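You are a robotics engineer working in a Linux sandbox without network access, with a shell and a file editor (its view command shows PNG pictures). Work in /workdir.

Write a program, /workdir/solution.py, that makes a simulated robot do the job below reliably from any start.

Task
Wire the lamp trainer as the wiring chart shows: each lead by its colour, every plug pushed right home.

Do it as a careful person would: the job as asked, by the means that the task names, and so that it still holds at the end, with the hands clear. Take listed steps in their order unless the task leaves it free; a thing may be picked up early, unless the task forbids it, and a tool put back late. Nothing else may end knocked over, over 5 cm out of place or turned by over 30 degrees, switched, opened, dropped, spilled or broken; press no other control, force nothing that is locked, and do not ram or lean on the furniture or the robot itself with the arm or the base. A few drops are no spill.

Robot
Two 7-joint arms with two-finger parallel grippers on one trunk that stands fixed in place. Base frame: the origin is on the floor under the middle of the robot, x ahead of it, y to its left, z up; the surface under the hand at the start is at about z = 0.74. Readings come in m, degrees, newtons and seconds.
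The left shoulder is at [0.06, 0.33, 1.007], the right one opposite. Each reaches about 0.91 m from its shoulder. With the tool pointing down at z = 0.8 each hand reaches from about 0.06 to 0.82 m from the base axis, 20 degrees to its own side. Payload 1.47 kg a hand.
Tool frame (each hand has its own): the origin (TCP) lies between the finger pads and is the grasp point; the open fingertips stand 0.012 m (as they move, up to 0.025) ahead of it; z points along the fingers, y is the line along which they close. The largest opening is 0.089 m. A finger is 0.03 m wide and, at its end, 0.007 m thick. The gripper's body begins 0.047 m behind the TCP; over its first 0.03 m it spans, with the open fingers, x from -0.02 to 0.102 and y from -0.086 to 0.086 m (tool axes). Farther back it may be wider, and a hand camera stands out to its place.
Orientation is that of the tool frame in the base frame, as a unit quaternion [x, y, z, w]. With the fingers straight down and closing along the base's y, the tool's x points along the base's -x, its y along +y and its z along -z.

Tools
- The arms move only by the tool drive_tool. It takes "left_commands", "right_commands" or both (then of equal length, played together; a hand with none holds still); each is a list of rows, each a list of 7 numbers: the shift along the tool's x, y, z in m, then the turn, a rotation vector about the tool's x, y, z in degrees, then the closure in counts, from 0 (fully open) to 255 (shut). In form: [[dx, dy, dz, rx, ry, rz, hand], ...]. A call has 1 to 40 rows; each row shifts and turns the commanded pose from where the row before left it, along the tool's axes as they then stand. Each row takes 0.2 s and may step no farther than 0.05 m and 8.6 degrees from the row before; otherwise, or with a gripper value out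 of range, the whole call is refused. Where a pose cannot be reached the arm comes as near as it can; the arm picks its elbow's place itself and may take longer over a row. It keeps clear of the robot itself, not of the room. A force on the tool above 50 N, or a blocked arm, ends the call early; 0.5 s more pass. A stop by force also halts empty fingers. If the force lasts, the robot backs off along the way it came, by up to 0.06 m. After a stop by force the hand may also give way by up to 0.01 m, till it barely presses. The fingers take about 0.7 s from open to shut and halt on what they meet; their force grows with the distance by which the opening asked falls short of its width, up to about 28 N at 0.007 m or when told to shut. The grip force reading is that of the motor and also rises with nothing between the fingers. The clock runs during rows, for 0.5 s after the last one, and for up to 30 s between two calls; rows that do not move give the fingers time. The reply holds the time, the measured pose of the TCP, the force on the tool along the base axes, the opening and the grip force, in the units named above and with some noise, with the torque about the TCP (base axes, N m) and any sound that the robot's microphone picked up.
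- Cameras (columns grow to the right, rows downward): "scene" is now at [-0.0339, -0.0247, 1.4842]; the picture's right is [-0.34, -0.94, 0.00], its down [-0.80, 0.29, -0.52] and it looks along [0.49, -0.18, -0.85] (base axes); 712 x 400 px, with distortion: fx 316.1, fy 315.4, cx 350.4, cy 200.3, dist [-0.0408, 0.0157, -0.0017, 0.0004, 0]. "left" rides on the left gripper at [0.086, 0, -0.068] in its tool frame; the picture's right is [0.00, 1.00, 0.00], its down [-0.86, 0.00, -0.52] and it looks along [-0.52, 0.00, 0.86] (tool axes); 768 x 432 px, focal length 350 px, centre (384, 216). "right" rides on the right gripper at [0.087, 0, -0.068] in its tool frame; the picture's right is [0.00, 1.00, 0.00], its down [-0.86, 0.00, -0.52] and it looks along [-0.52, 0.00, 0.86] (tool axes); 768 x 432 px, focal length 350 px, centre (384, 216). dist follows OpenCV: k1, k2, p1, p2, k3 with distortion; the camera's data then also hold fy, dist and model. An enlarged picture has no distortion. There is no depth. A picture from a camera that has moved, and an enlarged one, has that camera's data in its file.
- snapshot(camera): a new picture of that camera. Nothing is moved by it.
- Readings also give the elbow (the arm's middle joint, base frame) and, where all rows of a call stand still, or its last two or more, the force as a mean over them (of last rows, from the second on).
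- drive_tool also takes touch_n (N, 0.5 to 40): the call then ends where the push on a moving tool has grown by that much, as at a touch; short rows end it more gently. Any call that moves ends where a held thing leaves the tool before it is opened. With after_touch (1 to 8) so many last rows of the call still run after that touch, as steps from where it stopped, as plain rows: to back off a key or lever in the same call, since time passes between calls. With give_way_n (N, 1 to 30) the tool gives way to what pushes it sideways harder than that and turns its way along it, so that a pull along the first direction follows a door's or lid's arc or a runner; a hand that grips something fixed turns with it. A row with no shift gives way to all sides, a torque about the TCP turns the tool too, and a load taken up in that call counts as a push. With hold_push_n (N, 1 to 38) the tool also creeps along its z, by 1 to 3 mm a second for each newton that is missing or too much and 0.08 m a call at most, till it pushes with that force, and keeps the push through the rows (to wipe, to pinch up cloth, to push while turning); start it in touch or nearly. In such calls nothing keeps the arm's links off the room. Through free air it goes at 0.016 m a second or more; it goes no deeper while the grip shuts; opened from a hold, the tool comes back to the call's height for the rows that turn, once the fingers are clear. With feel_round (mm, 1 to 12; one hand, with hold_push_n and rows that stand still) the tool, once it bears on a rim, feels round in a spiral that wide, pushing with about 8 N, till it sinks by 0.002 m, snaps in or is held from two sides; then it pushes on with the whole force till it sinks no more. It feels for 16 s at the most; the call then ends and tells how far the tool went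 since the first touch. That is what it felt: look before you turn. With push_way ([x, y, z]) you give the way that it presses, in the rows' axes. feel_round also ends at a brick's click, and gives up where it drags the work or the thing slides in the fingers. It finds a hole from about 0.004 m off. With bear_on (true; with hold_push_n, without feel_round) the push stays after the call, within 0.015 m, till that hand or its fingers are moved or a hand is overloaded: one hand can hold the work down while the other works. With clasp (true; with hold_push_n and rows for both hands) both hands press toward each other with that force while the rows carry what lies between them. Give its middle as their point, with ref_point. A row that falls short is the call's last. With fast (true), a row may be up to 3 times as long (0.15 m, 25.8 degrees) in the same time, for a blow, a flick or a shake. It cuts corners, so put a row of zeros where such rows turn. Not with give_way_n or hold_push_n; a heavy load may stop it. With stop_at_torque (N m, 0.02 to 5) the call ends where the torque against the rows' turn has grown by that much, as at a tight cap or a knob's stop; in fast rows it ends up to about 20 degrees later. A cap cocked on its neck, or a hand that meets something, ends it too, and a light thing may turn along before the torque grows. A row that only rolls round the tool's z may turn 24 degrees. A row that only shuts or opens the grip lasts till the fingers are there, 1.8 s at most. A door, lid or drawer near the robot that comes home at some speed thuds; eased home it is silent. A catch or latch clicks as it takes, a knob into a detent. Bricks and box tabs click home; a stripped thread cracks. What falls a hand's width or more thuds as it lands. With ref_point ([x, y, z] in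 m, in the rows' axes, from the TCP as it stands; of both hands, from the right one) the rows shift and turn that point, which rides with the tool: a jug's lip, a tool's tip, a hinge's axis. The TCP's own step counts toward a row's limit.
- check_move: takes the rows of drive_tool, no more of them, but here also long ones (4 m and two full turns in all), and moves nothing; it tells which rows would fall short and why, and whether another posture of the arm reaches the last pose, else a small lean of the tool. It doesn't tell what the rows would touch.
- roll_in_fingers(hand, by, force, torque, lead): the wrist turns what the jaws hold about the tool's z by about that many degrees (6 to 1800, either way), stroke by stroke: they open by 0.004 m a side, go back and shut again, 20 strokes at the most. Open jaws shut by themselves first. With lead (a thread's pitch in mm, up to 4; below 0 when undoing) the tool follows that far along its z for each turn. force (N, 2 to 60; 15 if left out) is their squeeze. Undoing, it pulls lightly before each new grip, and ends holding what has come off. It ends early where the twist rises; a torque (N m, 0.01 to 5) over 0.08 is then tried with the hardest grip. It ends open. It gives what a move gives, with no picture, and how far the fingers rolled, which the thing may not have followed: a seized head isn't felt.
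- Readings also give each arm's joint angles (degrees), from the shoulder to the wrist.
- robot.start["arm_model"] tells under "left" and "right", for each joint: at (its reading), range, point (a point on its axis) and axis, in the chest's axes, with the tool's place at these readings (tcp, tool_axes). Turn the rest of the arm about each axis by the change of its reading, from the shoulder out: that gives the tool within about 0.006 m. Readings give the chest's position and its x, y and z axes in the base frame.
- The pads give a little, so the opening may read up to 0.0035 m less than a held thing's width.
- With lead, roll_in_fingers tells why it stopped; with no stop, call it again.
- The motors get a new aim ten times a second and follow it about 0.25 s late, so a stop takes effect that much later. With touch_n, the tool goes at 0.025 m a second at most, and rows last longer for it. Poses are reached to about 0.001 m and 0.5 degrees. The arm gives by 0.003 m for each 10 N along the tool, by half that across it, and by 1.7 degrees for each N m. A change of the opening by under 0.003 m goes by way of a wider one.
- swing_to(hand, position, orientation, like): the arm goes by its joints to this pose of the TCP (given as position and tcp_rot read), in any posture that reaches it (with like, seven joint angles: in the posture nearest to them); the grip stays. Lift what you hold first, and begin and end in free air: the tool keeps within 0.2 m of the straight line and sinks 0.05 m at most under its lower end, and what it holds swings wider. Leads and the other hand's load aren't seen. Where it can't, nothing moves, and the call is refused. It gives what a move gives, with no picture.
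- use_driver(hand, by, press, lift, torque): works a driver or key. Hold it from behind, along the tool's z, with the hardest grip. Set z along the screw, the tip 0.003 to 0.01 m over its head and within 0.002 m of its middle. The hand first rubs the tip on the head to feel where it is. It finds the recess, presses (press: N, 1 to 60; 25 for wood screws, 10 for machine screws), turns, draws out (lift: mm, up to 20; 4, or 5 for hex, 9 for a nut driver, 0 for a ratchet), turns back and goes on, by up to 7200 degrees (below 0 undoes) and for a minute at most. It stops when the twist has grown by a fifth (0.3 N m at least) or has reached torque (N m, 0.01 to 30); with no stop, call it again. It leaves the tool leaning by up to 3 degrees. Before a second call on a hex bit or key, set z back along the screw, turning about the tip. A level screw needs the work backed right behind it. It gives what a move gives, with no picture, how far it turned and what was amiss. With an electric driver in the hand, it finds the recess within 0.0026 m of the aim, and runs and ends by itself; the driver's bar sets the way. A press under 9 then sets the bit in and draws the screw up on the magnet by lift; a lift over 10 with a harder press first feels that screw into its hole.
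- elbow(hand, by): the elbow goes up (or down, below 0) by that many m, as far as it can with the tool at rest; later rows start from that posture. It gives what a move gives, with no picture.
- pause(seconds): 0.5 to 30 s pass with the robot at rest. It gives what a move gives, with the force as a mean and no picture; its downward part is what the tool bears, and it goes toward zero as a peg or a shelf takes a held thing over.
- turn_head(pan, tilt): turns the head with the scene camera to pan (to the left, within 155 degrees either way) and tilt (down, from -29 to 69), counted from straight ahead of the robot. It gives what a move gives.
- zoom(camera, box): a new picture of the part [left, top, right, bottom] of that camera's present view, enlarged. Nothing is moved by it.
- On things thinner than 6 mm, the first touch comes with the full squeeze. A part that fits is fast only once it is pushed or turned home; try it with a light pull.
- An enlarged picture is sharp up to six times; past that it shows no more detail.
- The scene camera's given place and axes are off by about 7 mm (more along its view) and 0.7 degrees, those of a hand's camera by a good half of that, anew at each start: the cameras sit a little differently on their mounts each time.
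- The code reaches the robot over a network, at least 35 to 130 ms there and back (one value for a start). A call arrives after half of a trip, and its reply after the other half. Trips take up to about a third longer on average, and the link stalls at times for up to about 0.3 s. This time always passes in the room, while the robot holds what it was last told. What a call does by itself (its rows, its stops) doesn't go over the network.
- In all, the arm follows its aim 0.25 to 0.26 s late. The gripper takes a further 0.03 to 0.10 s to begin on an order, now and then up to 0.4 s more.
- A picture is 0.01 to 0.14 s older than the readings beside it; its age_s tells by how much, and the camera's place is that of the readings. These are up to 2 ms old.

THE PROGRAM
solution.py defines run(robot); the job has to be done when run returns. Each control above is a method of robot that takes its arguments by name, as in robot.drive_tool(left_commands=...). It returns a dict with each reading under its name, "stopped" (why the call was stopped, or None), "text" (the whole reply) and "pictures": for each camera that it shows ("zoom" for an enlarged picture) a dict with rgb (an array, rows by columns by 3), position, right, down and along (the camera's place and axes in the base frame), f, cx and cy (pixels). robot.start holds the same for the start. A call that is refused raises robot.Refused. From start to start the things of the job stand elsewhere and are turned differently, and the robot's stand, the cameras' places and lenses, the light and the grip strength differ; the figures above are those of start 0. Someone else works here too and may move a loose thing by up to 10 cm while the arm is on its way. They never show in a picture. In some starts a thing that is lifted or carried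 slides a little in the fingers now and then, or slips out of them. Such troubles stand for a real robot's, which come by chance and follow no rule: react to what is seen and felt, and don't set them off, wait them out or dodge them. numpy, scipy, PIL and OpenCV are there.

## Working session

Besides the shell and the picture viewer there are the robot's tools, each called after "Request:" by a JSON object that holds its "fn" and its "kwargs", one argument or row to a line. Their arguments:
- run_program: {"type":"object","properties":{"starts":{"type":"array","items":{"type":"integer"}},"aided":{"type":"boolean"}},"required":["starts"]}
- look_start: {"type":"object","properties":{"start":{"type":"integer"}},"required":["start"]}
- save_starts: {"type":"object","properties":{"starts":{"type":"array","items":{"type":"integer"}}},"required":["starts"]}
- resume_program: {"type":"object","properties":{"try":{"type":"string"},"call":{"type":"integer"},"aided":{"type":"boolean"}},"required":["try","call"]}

Start 0 reads:
clock: 0.0
left_position: [0.3183, 0.0361, 1.1638]
left_tcp_rot: [-0.001, 1.0, 0.0, 0.0]
left_force: [-0.3, 0.0, -0.7]
left_wrist_torque: [0.03, 0.0, 0.01]
left_width: 0.0888
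left_grip_force: 0.0
left_joint angles: [42.1, -13.9, 5.4, 98.9, 1.3, 95.0, -132.5]
left_elbow: [0.0435, 0.3408, 1.3057]
right_position: [0.3717, -0.2757, 1.1155]
right_tcp_rot: [0.0, 1.0, 0.0, 0.0]
right_force: [-0.3, -0.1, 0.2]
right_wrist_torque: [0.01, -0.02, -0.02]
right_width: 0.0888
right_grip_force: 0.1
right_joint angles: [75.4, -46.2, -38.9, 118.6, -27.4, 99.3, -138.6]
right_elbow: [0.0444, -0.5153, 1.2378]
chest position: [-0.0002, -0.0002, 1.007]
chest axes: [[1.0, 0.0004, 0.0], [-0.0004, 1.0, 0.0], [0.0, 0.0, 1.0]]
head pan, tilt: [-20.0, 58.6]
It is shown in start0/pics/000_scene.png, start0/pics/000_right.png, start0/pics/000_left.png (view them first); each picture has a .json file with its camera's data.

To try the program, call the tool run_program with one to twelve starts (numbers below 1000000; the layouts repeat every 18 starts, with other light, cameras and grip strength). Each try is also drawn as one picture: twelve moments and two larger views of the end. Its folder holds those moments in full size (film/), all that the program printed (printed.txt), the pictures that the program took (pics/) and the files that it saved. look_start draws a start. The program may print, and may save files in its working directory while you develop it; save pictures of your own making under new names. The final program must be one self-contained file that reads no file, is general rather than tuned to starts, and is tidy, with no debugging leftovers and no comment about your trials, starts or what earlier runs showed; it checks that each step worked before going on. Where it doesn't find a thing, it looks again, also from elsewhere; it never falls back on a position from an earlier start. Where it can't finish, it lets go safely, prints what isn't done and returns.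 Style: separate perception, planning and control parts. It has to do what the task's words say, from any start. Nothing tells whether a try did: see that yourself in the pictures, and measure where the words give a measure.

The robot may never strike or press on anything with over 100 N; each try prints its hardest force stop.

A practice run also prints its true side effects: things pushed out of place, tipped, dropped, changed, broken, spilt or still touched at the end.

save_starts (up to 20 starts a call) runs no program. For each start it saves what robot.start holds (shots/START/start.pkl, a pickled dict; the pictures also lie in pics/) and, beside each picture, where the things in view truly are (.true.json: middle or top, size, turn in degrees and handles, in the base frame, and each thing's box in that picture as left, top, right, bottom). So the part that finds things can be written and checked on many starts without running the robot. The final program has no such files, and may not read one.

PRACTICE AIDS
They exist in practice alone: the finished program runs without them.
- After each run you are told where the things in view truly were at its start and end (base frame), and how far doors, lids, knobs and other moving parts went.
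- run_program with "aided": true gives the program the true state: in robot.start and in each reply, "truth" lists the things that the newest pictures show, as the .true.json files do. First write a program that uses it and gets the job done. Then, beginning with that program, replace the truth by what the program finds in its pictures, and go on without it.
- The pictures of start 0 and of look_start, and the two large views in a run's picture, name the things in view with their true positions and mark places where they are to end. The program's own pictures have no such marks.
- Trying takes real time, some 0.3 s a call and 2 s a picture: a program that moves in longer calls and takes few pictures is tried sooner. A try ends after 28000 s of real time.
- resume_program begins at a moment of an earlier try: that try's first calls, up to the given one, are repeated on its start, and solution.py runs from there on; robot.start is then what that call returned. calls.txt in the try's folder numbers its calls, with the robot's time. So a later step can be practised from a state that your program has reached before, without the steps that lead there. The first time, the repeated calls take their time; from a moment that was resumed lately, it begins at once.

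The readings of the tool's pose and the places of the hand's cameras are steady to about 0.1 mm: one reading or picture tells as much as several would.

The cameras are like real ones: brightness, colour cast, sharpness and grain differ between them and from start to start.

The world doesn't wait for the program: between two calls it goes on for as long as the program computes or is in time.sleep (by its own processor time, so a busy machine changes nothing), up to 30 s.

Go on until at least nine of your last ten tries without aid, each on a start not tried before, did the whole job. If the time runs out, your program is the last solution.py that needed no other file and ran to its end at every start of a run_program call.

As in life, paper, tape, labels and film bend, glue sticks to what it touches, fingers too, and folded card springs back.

```bash
cd /workdir; ls -laR . | head -50; cat start0/pics/*.json; nproc; free -g; python3 -c "import cv2, numpy, scipy; print(cv2.__version__, numpy.__version__, scipy.__version__)"
```

```text
.:
total 16
drwxr-xr-x  4 agent agent 4096 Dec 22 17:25 .
drwxr-xr-x 22 root  root  4096 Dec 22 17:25 ..
drwxr-xr-x  2 agent agent 4096 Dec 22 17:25 pics
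drwxr-xr-x  3 agent agent 4096 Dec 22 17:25 start0

./pics:
total 8
drwxr-xr-x 2 agent agent 4096 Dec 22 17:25 .
drwxr-xr-x 4 agent agent 4096 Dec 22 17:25 ..

./start0:
total 12
drwxr-xr-x 3 agent agent 4096 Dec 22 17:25 .
drwxr-xr-x 4 agent agent 4096 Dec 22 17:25 ..
drwxr-xr-x 2 agent agent 4096 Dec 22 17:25 pics

./start0/pics:
total 1324
drwxr-xr-x 2 agent agent   4096 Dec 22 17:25 .
drwxr-xr-x 3 agent agent   4096 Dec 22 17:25 ..
-rw-r--r-- 1 agent agent    194 Jan  1  1970 000_left.json
-rw-r--r-- 1 agent agent 445582 Jan  1  1970 000_left.png
-rw-r--r-- 1 agent agent    194 Jan  1  1970 000_right.json
-rw-r--r-- 1 agent agent 465537 Jan  1  1970 000_right.png
-rw-r--r-- 1 agent agent    278 Jan  1  1970 000_scene.json
-rw-r--r-- 1 agent agent 418871 Jan  1  1970 000_scene.png
{"position": [0.232, 0.0354, 1.232], "right": [-0.0012, 1.0, 0.0021], "down": [0.8563, -0.0001, 0.5166], "along": [0.5166, 0.0024, -0.8563], "f": 349.9, "cx": 384.0, "cy": 216.0, "age_s": 0.041}{"position": [0.2843, -0.277, 1.1833], "right": [-0.001, 1.0, 0.002], "down": [0.8564, -0.0002, 0.5164], "along": [0.5164, 0.0022, -0.8564], "f": 349.9, "cx": 384.0, "cy": 216.0, "age_s": 0.026}{"position": [-0.0339, -0.0247, 1.4842], "right": [-0.341, -0.9401, 0.0], "down": [-0.8025, 0.2911, -0.5208], "along": [0.4896, -0.1776, -0.8537], "f": 316.1, "cx": 350.4, "cy": 200.3, "fy": 315.4, "dist": [-0.0408, 0.0157, -0.0017, 0.0004, 0], "model": "radial", "age_s": 0.02}2
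               total        used        free      shared  buff/cache   available
Mem:               3           0           3           0           0           3
Swap:              0           0           0
4.12.0 2.3.5 1.16.1
```

View /workdir/start0/pics/000_scene.png

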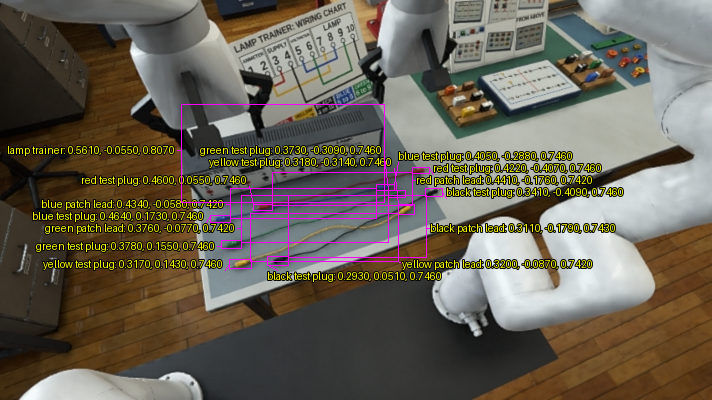

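View /workdir/start0/pics/000_right.png

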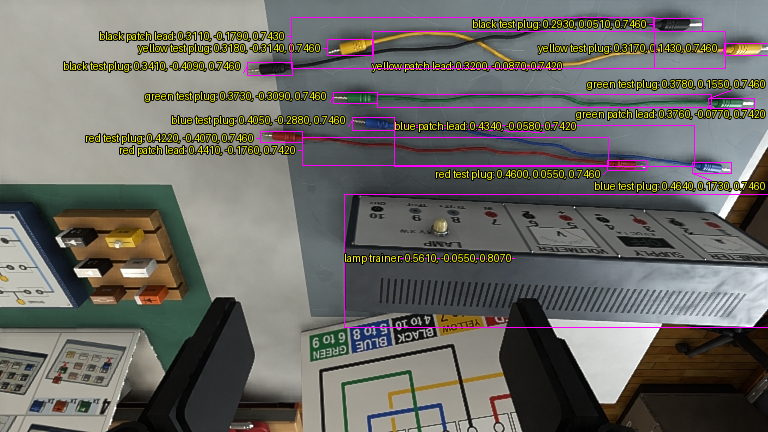

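View /workdir/start0/pics/000_left.png

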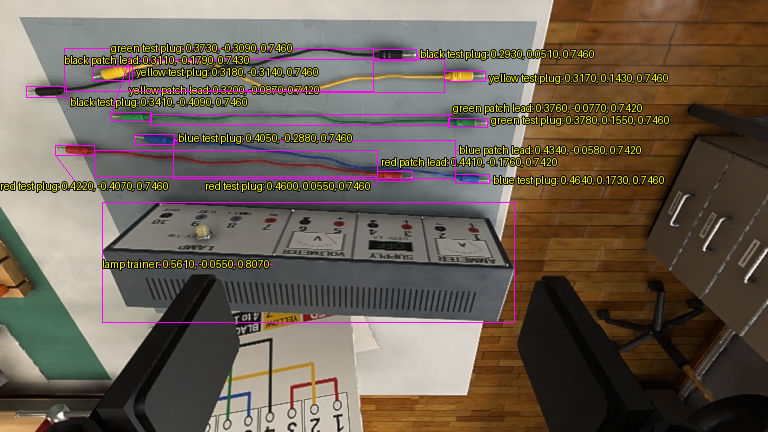

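Request:
{"fn": "save_starts", "kwargs": {
  "starts": [0,1,2,3,4,5,6,7,8,9,10,11,12,13,14,15,16,17]
}}

```text
shots/0: start.pkl, pics/000_scene.true.json, pics/000_right.true.json, pics/000_left.true.json
shots/1: start.pkl, pics/000_scene.true.json, pics/000_right.true.json, pics/000_left.true.json
shots/2: start.pkl, pics/000_scene.true.json, pics/000_right.true.json, pics/000_left.true.json
shots/3: start.pkl, pics/000_scene.true.json, pics/000_right.true.json, pics/000_left.true.json
shots/4: start.pkl, pics/000_scene.true.json, pics/000_right.true.json, pics/000_left.true.json
shots/5: start.pkl, pics/000_scene.true.json, pics/000_right.true.json, pics/000_left.true.json
shots/6: start.pkl, pics/000_scene.true.json, pics/000_right.true.json, pics/000_left.true.json
shots/7: start.pkl, pics/000_scene.true.json, pics/000_right.true.json, pics/000_left.true.json
shots/8: start.pkl, pics/000_scene.true.json, pics/000_right.true.json, pics/000_left.true.json
shots/9: start.pkl, pics/000_scene.true.json, pics/000_right.true.json, pics/000_left.true.json
shots/10: start.pkl, pics/000_scene.true.json, pics/000_right.true.json, pics/000_left.true.json
shots/11: start.pkl, pics/000_scene.true.json, pics/000_right.true.json, pics/000_left.true.json
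shots/12: start.pkl, pics/000_scene.true.json, pics/000_right.true.json, pics/000_left.true.json
shots/13: start.pkl, pics/000_scene.true.json, pics/000_right.true.json, pics/000_left.true.json
shots/14: start.pkl, pics/000_scene.true.json, pics/000_right.true.json, pics/000_left.true.json
shots/15: start.pkl, pics/000_scene.true.json, pics/000_right.true.json, pics/000_left.true.json
shots/16: start.pkl, pics/000_scene.true.json, pics/000_right.true.json, pics/000_left.true.json
shots/17: start.pkl, pics/000_scene.true.json, pics/000_right.true.json, pics/000_left.true.json
```

Request:
{"fn": "look_start", "kwargs": {
  "start": 1
}}

```text
clock: 0.0
left_position: [0.4034, 0.2264, 1.098]
left_tcp_rot: [0.0, 1.0, 0.0, 0.0]
left_force: [0.3, 0.1, -0.5]
left_wrist_torque: [-0.01, 0.0, -0.02]
left_width: 0.0887
left_grip_force: 0.0
left_joint angles: [36.1, -23.8, -15.0, 117.7, -6.0, 85.4, -157.1]
left_elbow: [0.0082, 0.3839, 1.2989]
right_position: [0.4124, -0.2101, 1.0875]
right_tcp_rot: [0.0, 1.0, 0.0, 0.0]
right_force: [-0.4, 0.2, 0.0]
right_wrist_torque: [0.07, -0.04, 0.0]
right_width: 0.0887
right_grip_force: 0.0
right_joint angles: [79.4, -32.6, -44.6, 116.5, -22.2, 88.0, -139.6]
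right_elbow: [0.074, -0.4597, 1.2739]
chest position: [-0.0001, 0.0001, 1.007]
chest axes: [[1.0, 0.0004, 0.0], [-0.0004, 1.0, 0.0], [0.0, 0.0, 1.0]]
head pan, tilt: [-1.7, 53.1]
pictures: runs/002_start1/pics/000_scene.png, runs/002_start1/pics/000_right.png, runs/002_start1/pics/000_left.png
```

```bash
cd /workdir; ls shots/0 shots/0/pics; cat shots/0/pics/000_left.true.json; python3 -c "
import pickle
d=pickle.load(open('shots/0/start.pkl','rb'))
for k,v in d.items():
    if k=='pictures':
        for c,p in v.items(): print(c,{a:(b if a!='rgb' else b.shape) for a,b in p.items()})
    else: print(k,repr(v))
"
```

```text
shots/0:
pics
start.pkl

shots/0/pics:
000_left.json
000_left.png
000_left.true.json
000_right.json
000_right.png
000_right.true.json
000_scene.json
000_scene.png
000_scene.true.json
{"time_s": 0.0, "things": [{"name": "red patch lead", "centre": [0.441, -0.176, 0.742], "corners": [[0.424, -0.382, 0.746], [0.424, -0.382, 0.746], [0.458, 0.03, 0.746], [0.458, 0.03, 0.746]], "top_z": 0.746, "box": [94, 150, 377, 176]}, {"name": "red test plug", "centre": [0.46, 0.055, 0.746], "size": [0.012, 0.012, 0.054], "yaw": -32.0, "tilt": 90, "foot_top_z": [0.74, 0.752], "box": [377, 171, 412, 181]}, {"name": "red test plug", "centre": [0.422, -0.407, 0.746], "size": [0.012, 0.012, 0.054], "yaw": 153.0, "tilt": 90, "foot_top_z": [0.74, 0.752], "box": [55, 145, 94, 155]}, {"name": "yellow patch lead", "centre": [0.32, -0.087, 0.742], "corners": [[0.312, -0.289, 0.746], [0.312, -0.289, 0.746], [0.318, 0.118, 0.746], [0.318, 0.118, 0.746]], "top_z": 0.746, "box": [129, 59, 444, 92]}, {"name": "yellow test plug", "centre": [0.317, 0.143, 0.746], "size": [0.012, 0.012, 0.054], "yaw": -9.0, "tilt": 90, "foot_top_z": [0.74, 0.752], "box": [444, 71, 485, 81]}, {"name":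 "yellow test plug", "centre": [0.318, -0.314, 0.746], "size": [0.012, 0.012, 0.054], "yaw": -176.0, "tilt": 90, "foot_top_z": [0.74, 0.752], "box": [92, 66, 132, 80]}, {"name": "black patch lead", "centre": [0.311, -0.179, 0.743], "corners": [[0.293, 0.026, 0.746], [0.338, -0.384, 0.746], [0.338, -0.384, 0.746], [0.293, 0.026, 0.746]], "top_z": 0.746, "box": [64, 48, 373, 91]}, {"name": "black test plug", "centre": [0.293, 0.051, 0.746], "size": [0.012, 0.012, 0.054], "yaw": -20.0, "tilt": 90, "foot_top_z": [0.74, 0.752], "box": [373, 49, 416, 60]}, {"name": "black test plug", "centre": [0.341, -0.409, 0.746], "size": [0.012, 0.012, 0.054], "yaw": 4.0, "tilt": 90, "foot_top_z": [0.74, 0.752], "box": [26, 86, 66, 97]}, {"name": "blue patch lead", "centre": [0.434, -0.058, 0.742], "corners": [[0.408, -0.263, 0.746], [0.408, -0.263, 0.746], [0.46, 0.148, 0.746], [0.46, 0.148, 0.746]], "top_z": 0.746, "box": [173, 140, 455, 178]}, {"name": "blue test plug", "centre": [0.464, 0.173, 0.746], "size": [0.012, 0.012, 0.054], "yaw": -50.0, "tilt": 90, "foot_top_z": [0.74, 0.752], "box": [455, 174, 489, 183]}, {"name": "blue test plug", "centre": [0.405, -0.288, 0.746], "size": [0.012, 0.012, 0.054], "yaw": 16.0, "tilt": 90, "foot_top_z": [0.74, 0.752], "box": [134, 134, 174, 144]}, {"name": "green patch lead", "centre": [0.376, -0.077, 0.742], "corners": [[0.378, 0.13, 0.746], [0.374, -0.284, 0.746], [0.374, -0.284, 0.746], [0.378, 0.13, 0.746]], "top_z": 0.746, "box": [150, 114, 449, 125]}, {"name": "green test plug", "centre": [0.378, 0.155, 0.746], "size": [0.012, 0.012, 0.054], "yaw": -95.0, "tilt": 90, "foot_top_z": [0.74, 0.752], "box": [448, 118, 487, 127]}, {"name": "green test plug", "centre": [0.373, -0.309, 0.746], "size": [0.012, 0.012, 0.054], "yaw": 145.0, "tilt": 90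, "foot_top_z": [0.74, 0.752], "box": [111, 112, 151, 121]}, {"name": "lamp trainer", "centre": [0.561, -0.055, 0.807], "size": [0.53, 0.117, 0.134], "yaw": -93.0, "tilt": 0, "foot_top_z": [0.74, 0.874], "box": [102, 202, 514, 322]}]}stopped None
text 'clock: 0.0\nleft_position: [0.3183, 0.0361, 1.1638]\nleft_tcp_rot: [-0.001, 1.0, 0.0, 0.0]\nleft_force: [-0.3, 0.0, -0.7]\nleft_wrist_torque: [0.03, 0.0, 0.01]\nleft_width: 0.0888\nleft_grip_force: 0.0\nleft_joint angles: [42.1, -13.9, 5.4, 98.9, 1.3, 95.0, -132.5]\nleft_elbow: [0.0435, 0.3408, 1.3057]\nright_position: [0.3717, -0.2757, 1.1155]\nright_tcp_rot: [0.0, 1.0, 0.0, 0.0]\nright_force: [-0.3, -0.1, 0.2]\nright_wrist_torque: [0.01, -0.02, -0.02]\nright_width: 0.0888\nright_grip_force: 0.1\nright_joint angles: [75.4, -46.2, -38.9, 118.6, -27.4, 99.3, -138.6]\nright_elbow: [0.0444, -0.5153, 1.2378]\nchest position: [-0.0002, -0.0002, 1.007]\nchest axes: [[1.0, 0.0004, 0.0], [-0.0004, 1.0, 0.0], [0.0, 0.0, 1.0]]\nhead pan, tilt: [-20.0, 58.6]'
clock 0.0
left_position [0.3183, 0.0361, 1.1638]
left_tcp_rot [-0.001, 1.0, 0.0, 0.0]
left_force [-0.3, 0.0, -0.7]
left_wrist_torque [0.03, 0.0, 0.01]
left_width 0.0888
left_grip_force 0.0
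left_joint angles [42.1, -13.9, 5.4, 98.9, 1.3, 95.0, -132.5]
left_elbow [0.0435, 0.3408, 1.3057]
right_position [0.3717, -0.2757, 1.1155]
right_tcp_rot [0.0, 1.0, 0.0, 0.0]
right_force [-0.3, -0.1, 0.2]
right_wrist_torque [0.01, -0.02, -0.02]
right_width 0.0888
right_grip_force 0.1
right_joint angles [75.4, -46.2, -38.9, 118.6, -27.4, 99.3, -138.6]
right_elbow [0.0444, -0.5153, 1.2378]
chest position [-0.0002, -0.0002, 1.007]
chest axes [[1.0, 0.0004, 0.0], [-0.0004, 1.0, 0.0], [0.0, 0.0, 1.0]]
head pan, tilt [-20.0, 58.6]
scene {'position': array([-0.0339, -0.0247,  1.4842]), 'right': array([-0.341 , -0.9401,  0.    ]), 'down': array([-0.8025,  0.2911, -0.5208]), 'along': array([ 0.4896, -0.1776, -0.8537]), 'f': 316.1, 'cx': 350.4, 'cy': 200.3, 'fy': 315.4, 'dist': array([-0.0408,  0.0157, -0.0017,  0.0004,  0.    ]), 'model': 'radial', 'age_s': 0.02, 'rgb': (400, 712, 3)}
right {'position': array([ 0.2843, -0.277 ,  1.1833]), 'right': array([-0.001,  1.   ,  0.002]), 'down': array([ 8.564e-01, -2.000e-04,  5.164e-01]), 'along': array([ 0.5164,  0.0022, -0.8564]), 'f': 349.9, 'cx': 384.0, 'cy': 216.0, 'age_s': 0.026, 'rgb': (432, 768, 3)}
left {'position': array([0.232 , 0.0354, 1.232 ]), 'right': array([-0.0012,  1.    ,  0.0021]), 'down': array([ 8.563e-01, -1.000e-04,  5.166e-01]), 'along': array([ 0.5166,  0.0024, -0.8563]), 'f': 349.9, 'cx': 384.0, 'cy': 216.0, 'age_s': 0.041, 'rgb': (432, 768, 3)}
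arm_model {'left': {'at': [42.14, -13.93, 5.36, 98.91, 1.28, 94.96, -132.51], 'range': [[-175.0, 175.0], [-116.0, 118.0], [-175.0, 175.0], [-3.0, 181.0], [-175.0, 175.0], [-95.0, 178.0], [-175.0, 175.0]], 'point': [[0.06, 0.33, 0.0], [0.06, 0.33, 0.0], [0.0077, 0.3773, 0.2844], [0.042, 0.3397, 0.297], [0.2669, 0.092, 0.4038], [0.2669, 0.092, 0.4038], [0.3183, 0.036, 0.3068]], 'axis': [[0.0, 0.0, -1.0], [0.6709, 0.7415, 0.0], [0.1785, -0.1615, -0.9706], [0.7352, 0.6775, 0.0225], [-0.6737, 0.734, -0.0864], [0.7367, 0.6762, 0.0002], [-0.0001, -0.0001, 1.0]], 'slides': [False, False, False, False, False, False, False], 'tcp': [0.3184, 0.0361, 0.157], 'tool_axes': [[-1.0, -0.0006, -0.0001], [-0.0006, 1.0, 0.0001], [0.0001, 0.0001, -1.0]]}, 'right': {'at': [75.37, -46.23, -38.93, 118.64, -27.38, 99.29, -138.63], 'range': [[-175.0, 175.0], [-116.0, 118.0], [-175.0, 175.0], [-3.0, 181.0], [-175.0, 175.0], [-95.0, 178.0], [-175.0, 175.0]], 'point': [[0.06, -0.33, 0.0], [0.06, -0.33, 0.0], [0.0066, -0.5347, 0.2027], [0.0456, -0.5157, 0.2322], [0.3144, -0.3263, 0.3554], [0.3144, -0.3263, 0.3554], [0.3714, -0.2761, 0.2584]], 'axis': [[0.0, 0.0, 1.0], [-0.9676, 0.2526, 0.0], [-0.1824, -0.6987, 0.6918], [-0.6428, 0.6171, 0.4538], [0.7404, 0.6525, 0.1614], [-0.6612, 0.7502, 0.0], [0.0001, 0.0, -1.0]], 'slides': [False, False, False, False, False, False, False], 'tcp': [0.3715, -0.2761, 0.1086], 'tool_axes': [[-1.0, -0.0004, -0.0001], [-0.0004, 1.0, 0.0], [0.0001, 0.0, -1.0]]}}
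```

```bash
cd /workdir; mkdir -p tmp; python3 -c "
import cv2,numpy as np
for g in range(3):
    ims=[cv2.imread(f'shots/{s}/pics/000_scene.png') for s in range(g*6,g*6+6)]
    cv2.imwrite(f'tmp/m{g}.png',np.vstack([np.hstack(ims[i:i+2]) for i in (0,2,4)]))
"
```

```text
(no output)
```

View /workdir/tmp/m0.png

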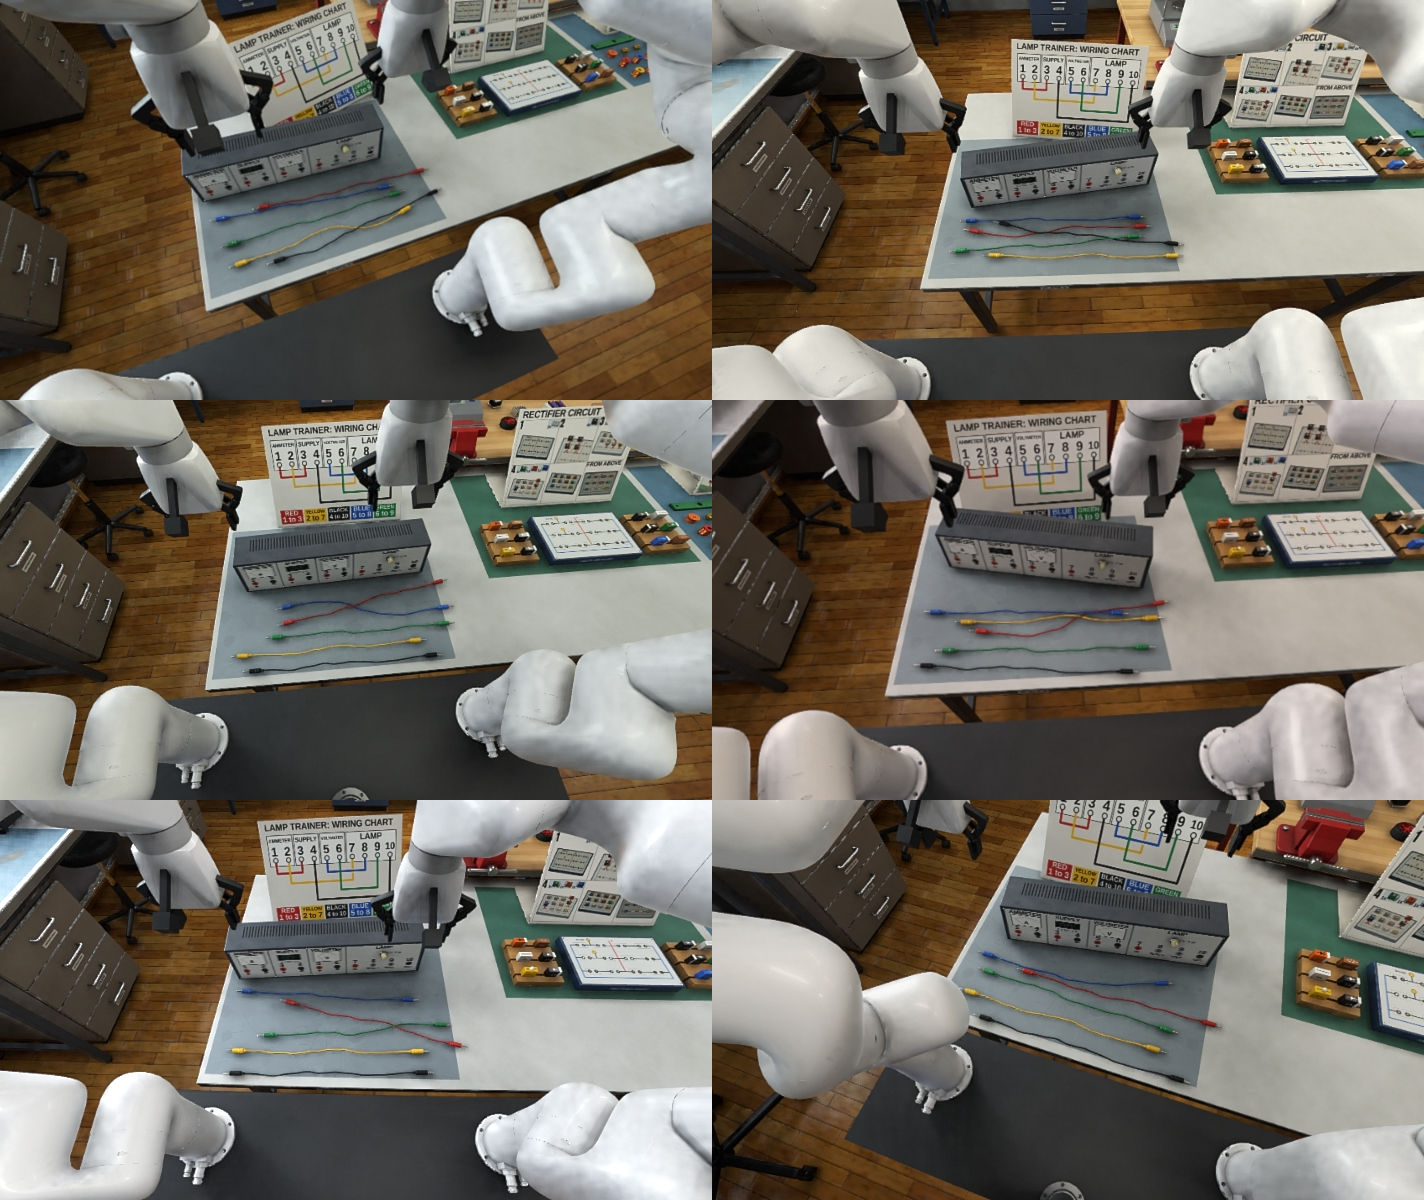

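View /workdir/tmp/m1.png

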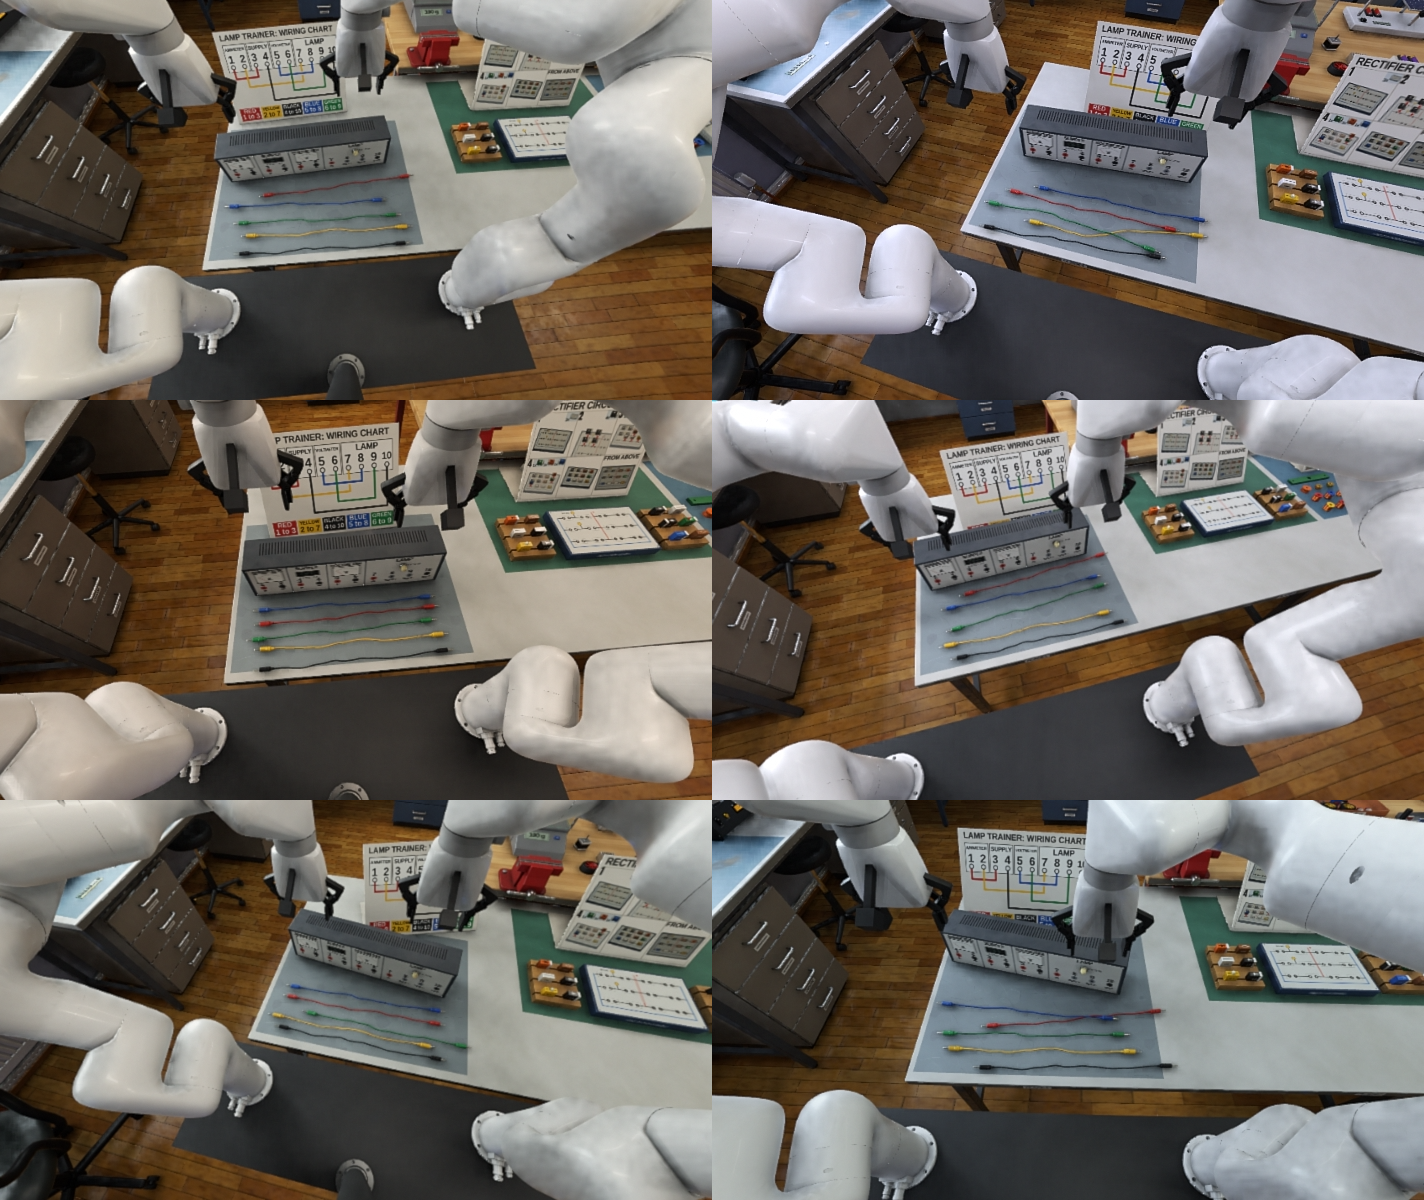

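View /workdir/tmp/m2.png

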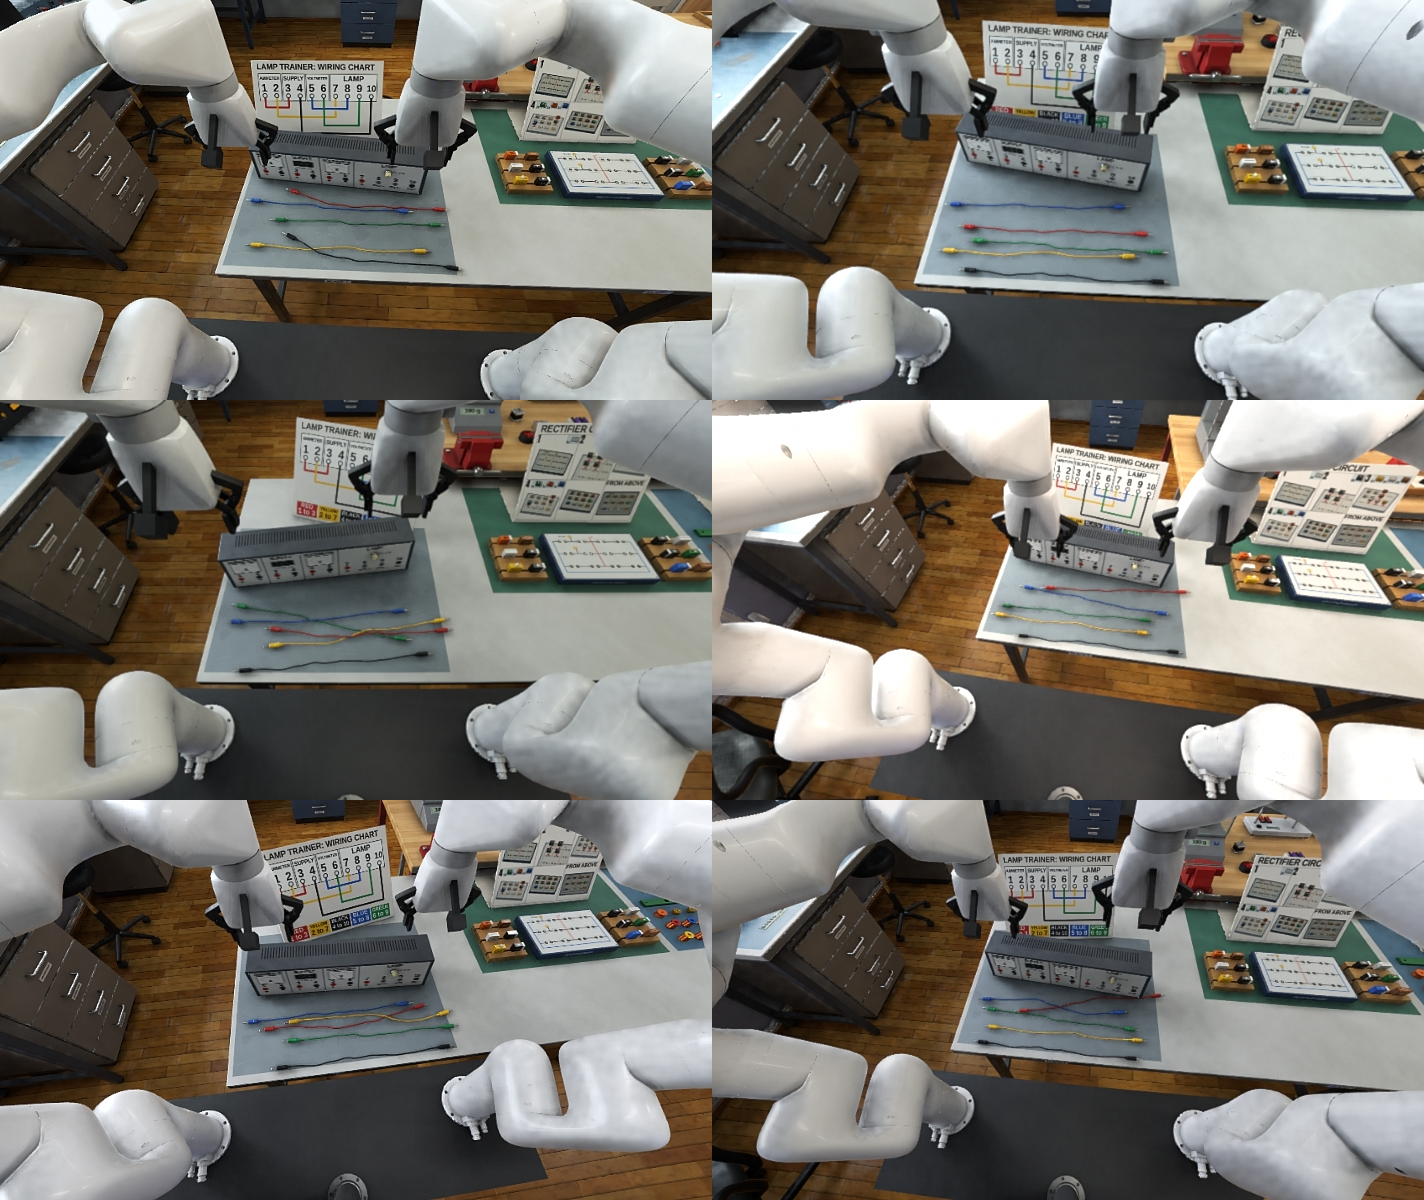

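```bash
cd /workdir; python3 -c "
import json,pickle
for s in range(18):
    T={}
    for c in ('scene','left','right'):
        for t in json.load(open(f'shots/{s}/pics/000_{c}.true.json'))['things']:
            T[(t['name'],tuple(t['centre']))]=t
    d=pickle.load(open(f'shots/{s}/start.pkl','rb'))
    print(s,d['left_position'],d['right_position'],d['head pan, tilt'],d['chest position'])
    for k,t in T.items():
        if 'trainer' in k[0]: print('   ',t['centre'],t['size'],t['yaw'],t['foot_top_z'])
    print('   ',[(k[0].split()[0],k[1][:2]) for k in T if 'plug' in k[0]], set(k[0] for k in T if 'plug' not in k[0] and 'lead' not in k[0]))
"
```

```text
0 [0.3183, 0.0361, 1.1638] [0.3717, -0.2757, 1.1155] [-20.0, 58.6] [-0.0002, -0.0002, 1.007]
    [0.561, -0.055, 0.807] [0.53, 0.117, 0.134] -93.0 [0.74, 0.874]
    [('red', (0.46, 0.055)), ('red', (0.422, -0.407)), ('yellow', (0.317, 0.143)), ('yellow', (0.318, -0.314)), ('black', (0.293, 0.051)), ('black', (0.341, -0.409)), ('blue', (0.464, 0.173)), ('blue', (0.405, -0.288)), ('green', (0.378, 0.155)), ('green', (0.373, -0.309))] {'lamp trainer'}
1 [0.4034, 0.2264, 1.098] [0.4124, -0.2101, 1.0875] [-1.7, 53.1] [-0.0001, 0.0001, 1.007]
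    [0.592, -0.012, 0.807] [0.53, 0.117, 0.134] -82.0 [0.74, 0.874]
    [('red', (0.439, 0.229)), ('red', (0.439, -0.231)), ('yellow', (0.363, 0.166)), ('yellow', (0.346, -0.297)), ('black', (0.46, 0.15)), ('black', (0.381, -0.306)), ('blue', (0.472, 0.243)), ('blue', (0.47, -0.221)), ('green', (0.379, 0.256)), ('green', (0.407, -0.207))] {'lamp trainer'}
2 [0.4035, 0.2268, 1.0779] [0.369, -0.1318, 1.1349] [-5.4, 59.4] [-0.0001, -0.0001, 1.0068]
    [0.512, -0.008, 0.807] [0.53, 0.117, 0.134] -87.0 [0.74, 0.874]
    [('red', (0.347, 0.136)), ('red', (0.444, -0.317)), ('yellow', (0.26, 0.252)), ('yellow', (0.263, -0.212)), ('black', (0.217, 0.218)), ('black', (0.218, -0.245)), ('blue', (0.397, 0.141)), ('blue', (0.356, -0.311)), ('green', (0.306, 0.164)), ('green', (0.305, -0.3))] {'lamp trainer'}
3 [0.3431, 0.1889, 1.1493] [0.4385, -0.1479, 1.0594] [-2.4, 56.7] [0.0001, 0.0001, 1.0071]
    [0.574, 0.023, 0.807] [0.53, 0.117, 0.134] -102.0 [0.74, 0.874]
    [('red', (0.379, 0.187)), ('red', (0.434, -0.263)), ('yellow', (0.407, 0.226)), ('yellow', (0.391, -0.237)), ('black', (0.297, 0.308)), ('black', (0.256, -0.154)), ('blue', (0.441, 0.308)), ('blue', (0.41, -0.155)), ('green', (0.332, 0.263)), ('green', (0.314, -0.201))] {'lamp trainer'}
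4 [0.3748, 0.2713, 1.0932] [0.3775, -0.1045, 1.0648] [1.4, 58.1] [-0.0001, 0.0, 1.0071]
    [0.551, 0.086, 0.807] [0.53, 0.117, 0.134] -85.0 [0.74, 0.874]
    [('red', (0.414, 0.187)), ('red', (0.295, -0.26)), ('yellow', (0.266, 0.304)), ('yellow', (0.275, -0.16)), ('black', (0.207, 0.299)), ('black', (0.22, -0.165)), ('blue', (0.447, 0.317)), ('blue', (0.429, -0.147)), ('green', (0.312, 0.232)), ('green', (0.352, -0.228))] {'lamp trainer'}
5 [0.4059, 0.3869, 1.0546] [0.4613, -0.0364, 1.1319] [18.8, 62.9] [0.0, 0.0002, 1.0071]
    [0.521, 0.083, 0.807] [0.53, 0.117, 0.134] -81.0 [0.74, 0.874]
    [('red', (0.36, 0.251)), ('red', (0.364, -0.213)), ('yellow', (0.261, 0.364)), ('yellow', (0.26, -0.1)), ('black', (0.208, 0.3)), ('black', (0.209, -0.164)), ('blue', (0.376, 0.369)), ('blue', (0.437, -0.086)), ('green', (0.329, 0.345)), ('green', (0.316, -0.118))] {'lamp trainer'}
6 [0.3943, 0.2424, 1.1019] [0.4983, -0.0785, 1.0652] [-4.6, 61.6] [-0.0, -0.0002, 1.0071]
    [0.527, 0.079, 0.807] [0.53, 0.117, 0.134] -86.0 [0.74, 0.874]
    [('red', (0.409, 0.217)), ('red', (0.445, -0.246)), ('yellow', (0.272, 0.259)), ('yellow', (0.264, -0.205)), ('black', (0.218, 0.274)), ('black', (0.212, -0.19)), ('blue', (0.376, 0.323)), ('blue', (0.362, -0.141)), ('green', (0.315, 0.287)), ('green', (0.306, -0.177))] {'lamp trainer'}
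7 [0.3947, 0.2961, 1.075] [0.3792, -0.0976, 1.1611] [15.2, 58.9] [0.0001, 0.0002, 1.007]
    [0.586, 0.045, 0.807] [0.53, 0.117, 0.134] -86.0 [0.74, 0.874]
    [('red', (0.39, 0.286)), ('red', (0.39, -0.178)), ('yellow', (0.309, 0.199)), ('yellow', (0.39, -0.253)), ('black', (0.26, 0.316)), ('black', (0.298, -0.146)), ('blue', (0.424, 0.208)), ('blue', (0.442, -0.256)), ('green', (0.335, 0.332)), ('green', (0.315, -0.129))] {'lamp trainer'}
8 [0.3754, 0.1112, 1.1294] [0.3487, -0.1783, 1.0978] [-5.1, 60.7] [-0.0001, -0.0001, 1.0069]
    [0.471, -0.039, 0.807] [0.53, 0.117, 0.134] -89.0 [0.74, 0.874]
    [('red', (0.334, 0.195)), ('red', (0.347, -0.269)), ('yellow', (0.261, 0.19)), ('yellow', (0.262, -0.274)), ('black', (0.206, 0.189)), ('black', (0.217, -0.275)), ('blue', (0.378, 0.2)), ('blue', (0.38, -0.264)), ('green', (0.289, 0.212)), ('green', (0.307, -0.252))] {'lamp trainer'}
9 [0.4402, 0.1432, 1.0578] [0.4135, -0.2077, 1.0824] [-16.0, 57.1] [-0.0, 0.0001, 1.0069]
    [0.634, -0.022, 0.807] [0.53, 0.117, 0.134] -87.0 [0.74, 0.874]
    [('red', (0.539, 0.126)), ('red', (0.588, -0.335)), ('yellow', (0.373, 0.195)), ('yellow', (0.363, -0.269)), ('black', (0.328, 0.164)), ('black', (0.32, -0.3)), ('blue', (0.498, 0.184)), ('blue', (0.501, -0.28)), ('green', (0.421, 0.172)), ('green', (0.463, -0.29))] {'lamp trainer'}
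10 [0.408, 0.2188, 1.0602] [0.3869, -0.0606, 1.108] [11.9, 59.8] [0.0, -0.0, 1.0068]
    [0.516, 0.078, 0.807] [0.53, 0.117, 0.134] -98.0 [0.74, 0.874]
    [('red', (0.343, 0.305)), ('red', (0.344, -0.159)), ('yellow', (0.269, 0.328)), ('yellow', (0.267, -0.136)), ('black', (0.235, 0.296)), ('black', (0.234, -0.168)), ('blue', (0.383, 0.307)), ('blue', (0.39, -0.157)), ('green', (0.299, 0.226)), ('green', (0.288, -0.238))] {'lamp trainer'}
11 [0.3822, 0.2613, 1.1252] [0.3866, -0.0621, 1.0663] [1.1, 55.4] [-0.0, -0.0001, 1.0069]
    [0.601, 0.087, 0.807] [0.53, 0.117, 0.134] -102.0 [0.74, 0.874]
    [('red', (0.391, 0.197)), ('red', (0.452, -0.263)), ('yellow', (0.32, 0.285)), ('yellow', (0.324, -0.179)), ('black', (0.271, 0.196)), ('black', (0.288, -0.267)), ('blue', (0.458, 0.336)), ('blue', (0.424, -0.127)), ('green', (0.364, 0.311)), ('green', (0.374, -0.153))] {'lamp trainer'}
12 [0.3916, 0.2466, 1.073] [0.3791, -0.0972, 1.0965] [2.4, 53.0] [0.0001, -0.0, 1.0071]
    [0.632, 0.077, 0.807] [0.53, 0.117, 0.134] -95.0 [0.74, 0.874]
    [('red', (0.565, 0.22)), ('red', (0.512, -0.236)), ('yellow', (0.368, 0.298)), ('yellow', (0.368, -0.166)), ('black', (0.401, 0.204)), ('black', (0.32, -0.247)), ('blue', (0.524, 0.337)), ('blue', (0.501, -0.126)), ('green', (0.455, 0.247)), ('green', (0.457, -0.217))] {'lamp trainer'}
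13 [0.3309, 0.2092, 1.1209] [0.385, -0.0716, 1.0859] [2.3, 57.6] [-0.0, 0.0, 1.0069]
    [0.56, 0.071, 0.807] [0.53, 0.117, 0.134] -100.0 [0.74, 0.874]
    [('red', (0.34, 0.286)), ('red', (0.34, -0.178)), ('yellow', (0.269, 0.324)), ('yellow', (0.275, -0.14)), ('black', (0.22, 0.258)), ('black', (0.213, -0.206)), ('blue', (0.409, 0.34)), ('blue', (0.421, -0.124)), ('green', (0.301, 0.253)), ('green', (0.29, -0.211))] {'lamp trainer'}
14 [0.3151, 0.2323, 1.147] [0.383, -0.0825, 1.116] [0.0, 58.7] [-0.0, 0.0, 1.0069]
    [0.536, 0.089, 0.807] [0.53, 0.117, 0.134] -83.0 [0.74, 0.874]
    [('red', (0.324, 0.207)), ('red', (0.321, -0.255)), ('yellow', (0.277, 0.203)), ('yellow', (0.352, -0.252)), ('black', (0.208, 0.271)), ('black', (0.253, -0.191)), ('blue', (0.348, 0.32)), ('blue', (0.382, -0.142)), ('green', (0.399, 0.314)), ('green', (0.297, -0.138))] {'lamp trainer'}
15 [0.3688, 0.132, 1.0734] [0.3533, -0.1681, 1.1235] [9.1, 56.6] [-0.0002, -0.0001, 1.007]
    [0.627, 0.016, 0.807] [0.53, 0.117, 0.134] -97.0 [0.74, 0.874]
    [('red', (0.5, 0.146)), ('red', (0.549, -0.315)), ('yellow', (0.369, 0.287)), ('yellow', (0.371, -0.177)), ('black', (0.305, 0.195)), ('black', (0.32, -0.269)), ('blue', (0.491, 0.22)), ('blue', (0.452, -0.242)), ('green', (0.406, 0.275)), ('green', (0.419, -0.189))] {'lamp trainer'}
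16 [0.3777, 0.1033, 1.0777] [0.3926, -0.2449, 1.0588] [-7.3, 60.3] [0.0, -0.0001, 1.007]
    [0.477, -0.054, 0.807] [0.53, 0.117, 0.134] -93.0 [0.74, 0.874]
    [('red', (0.332, 0.177)), ('red', (0.349, -0.282)), ('yellow', (0.347, 0.106)), ('yellow', (0.317, -0.352)), ('black', (0.212, 0.143)), ('black', (0.211, -0.321)), ('blue', (0.362, 0.226)), ('blue', (0.364, -0.238)), ('green', (0.287, 0.111)), ('green', (0.271, -0.353))] {'lamp trainer'}
17 [0.4096, 0.2155, 1.0782] [0.3828, -0.0823, 1.1528] [6.3, 57.9] [0.0001, 0.0001, 1.007]
    [0.537, 0.055, 0.807] [0.53, 0.117, 0.134] -95.0 [0.74, 0.874]
    [('red', (0.386, 0.189)), ('red', (0.489, -0.261)), ('yellow', (0.319, 0.276)), ('yellow', (0.316, -0.188)), ('black', (0.264, 0.297)), ('black', (0.255, -0.167)), ('blue', (0.419, 0.323)), ('blue', (0.411, -0.134)), ('green', (0.383, 0.297)), ('green', (0.352, -0.166))] {'lamp trainer'}
```

```bash
cd /workdir; cat > solution.py <<'EOF'
import numpy as np
def run(robot):
    r=robot.zoom(camera="scene", box=[220,110,460,200]); print(r["text"]); print({k:v for k,v in r["pictures"]["zoom"].items() if k!="rgb"}, r["pictures"]["zoom"]["rgb"].shape)
    r=robot.zoom(camera="scene", box=[220,140,340,205])
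    r=robot.zoom(camera="scene", box=[320,130,440,195])
    r=robot.zoom(camera="scene", box=[250,15,410,140])
    r=robot.zoom(camera="left", box=[300,0,560,146])
    r=robot.snapshot(camera="left"); print(r["text"]); print(r.keys())
    r=robot.drive_tool(left_commands=[[0,0,0.01,0,0,0,0]]); print(r["text"]); print(r.keys(), r["pictures"].keys())
    r=robot.check_move(left_commands=[[0,0,0.2,0,0,0,0],[0,0,0,0,-60,0,0]]); print(r)
    r=robot.pause(seconds=0.5); print(r["text"])
    print([a for a in dir(robot) if not a.startswith("__")])
EOF
```

```text
(no output)
```

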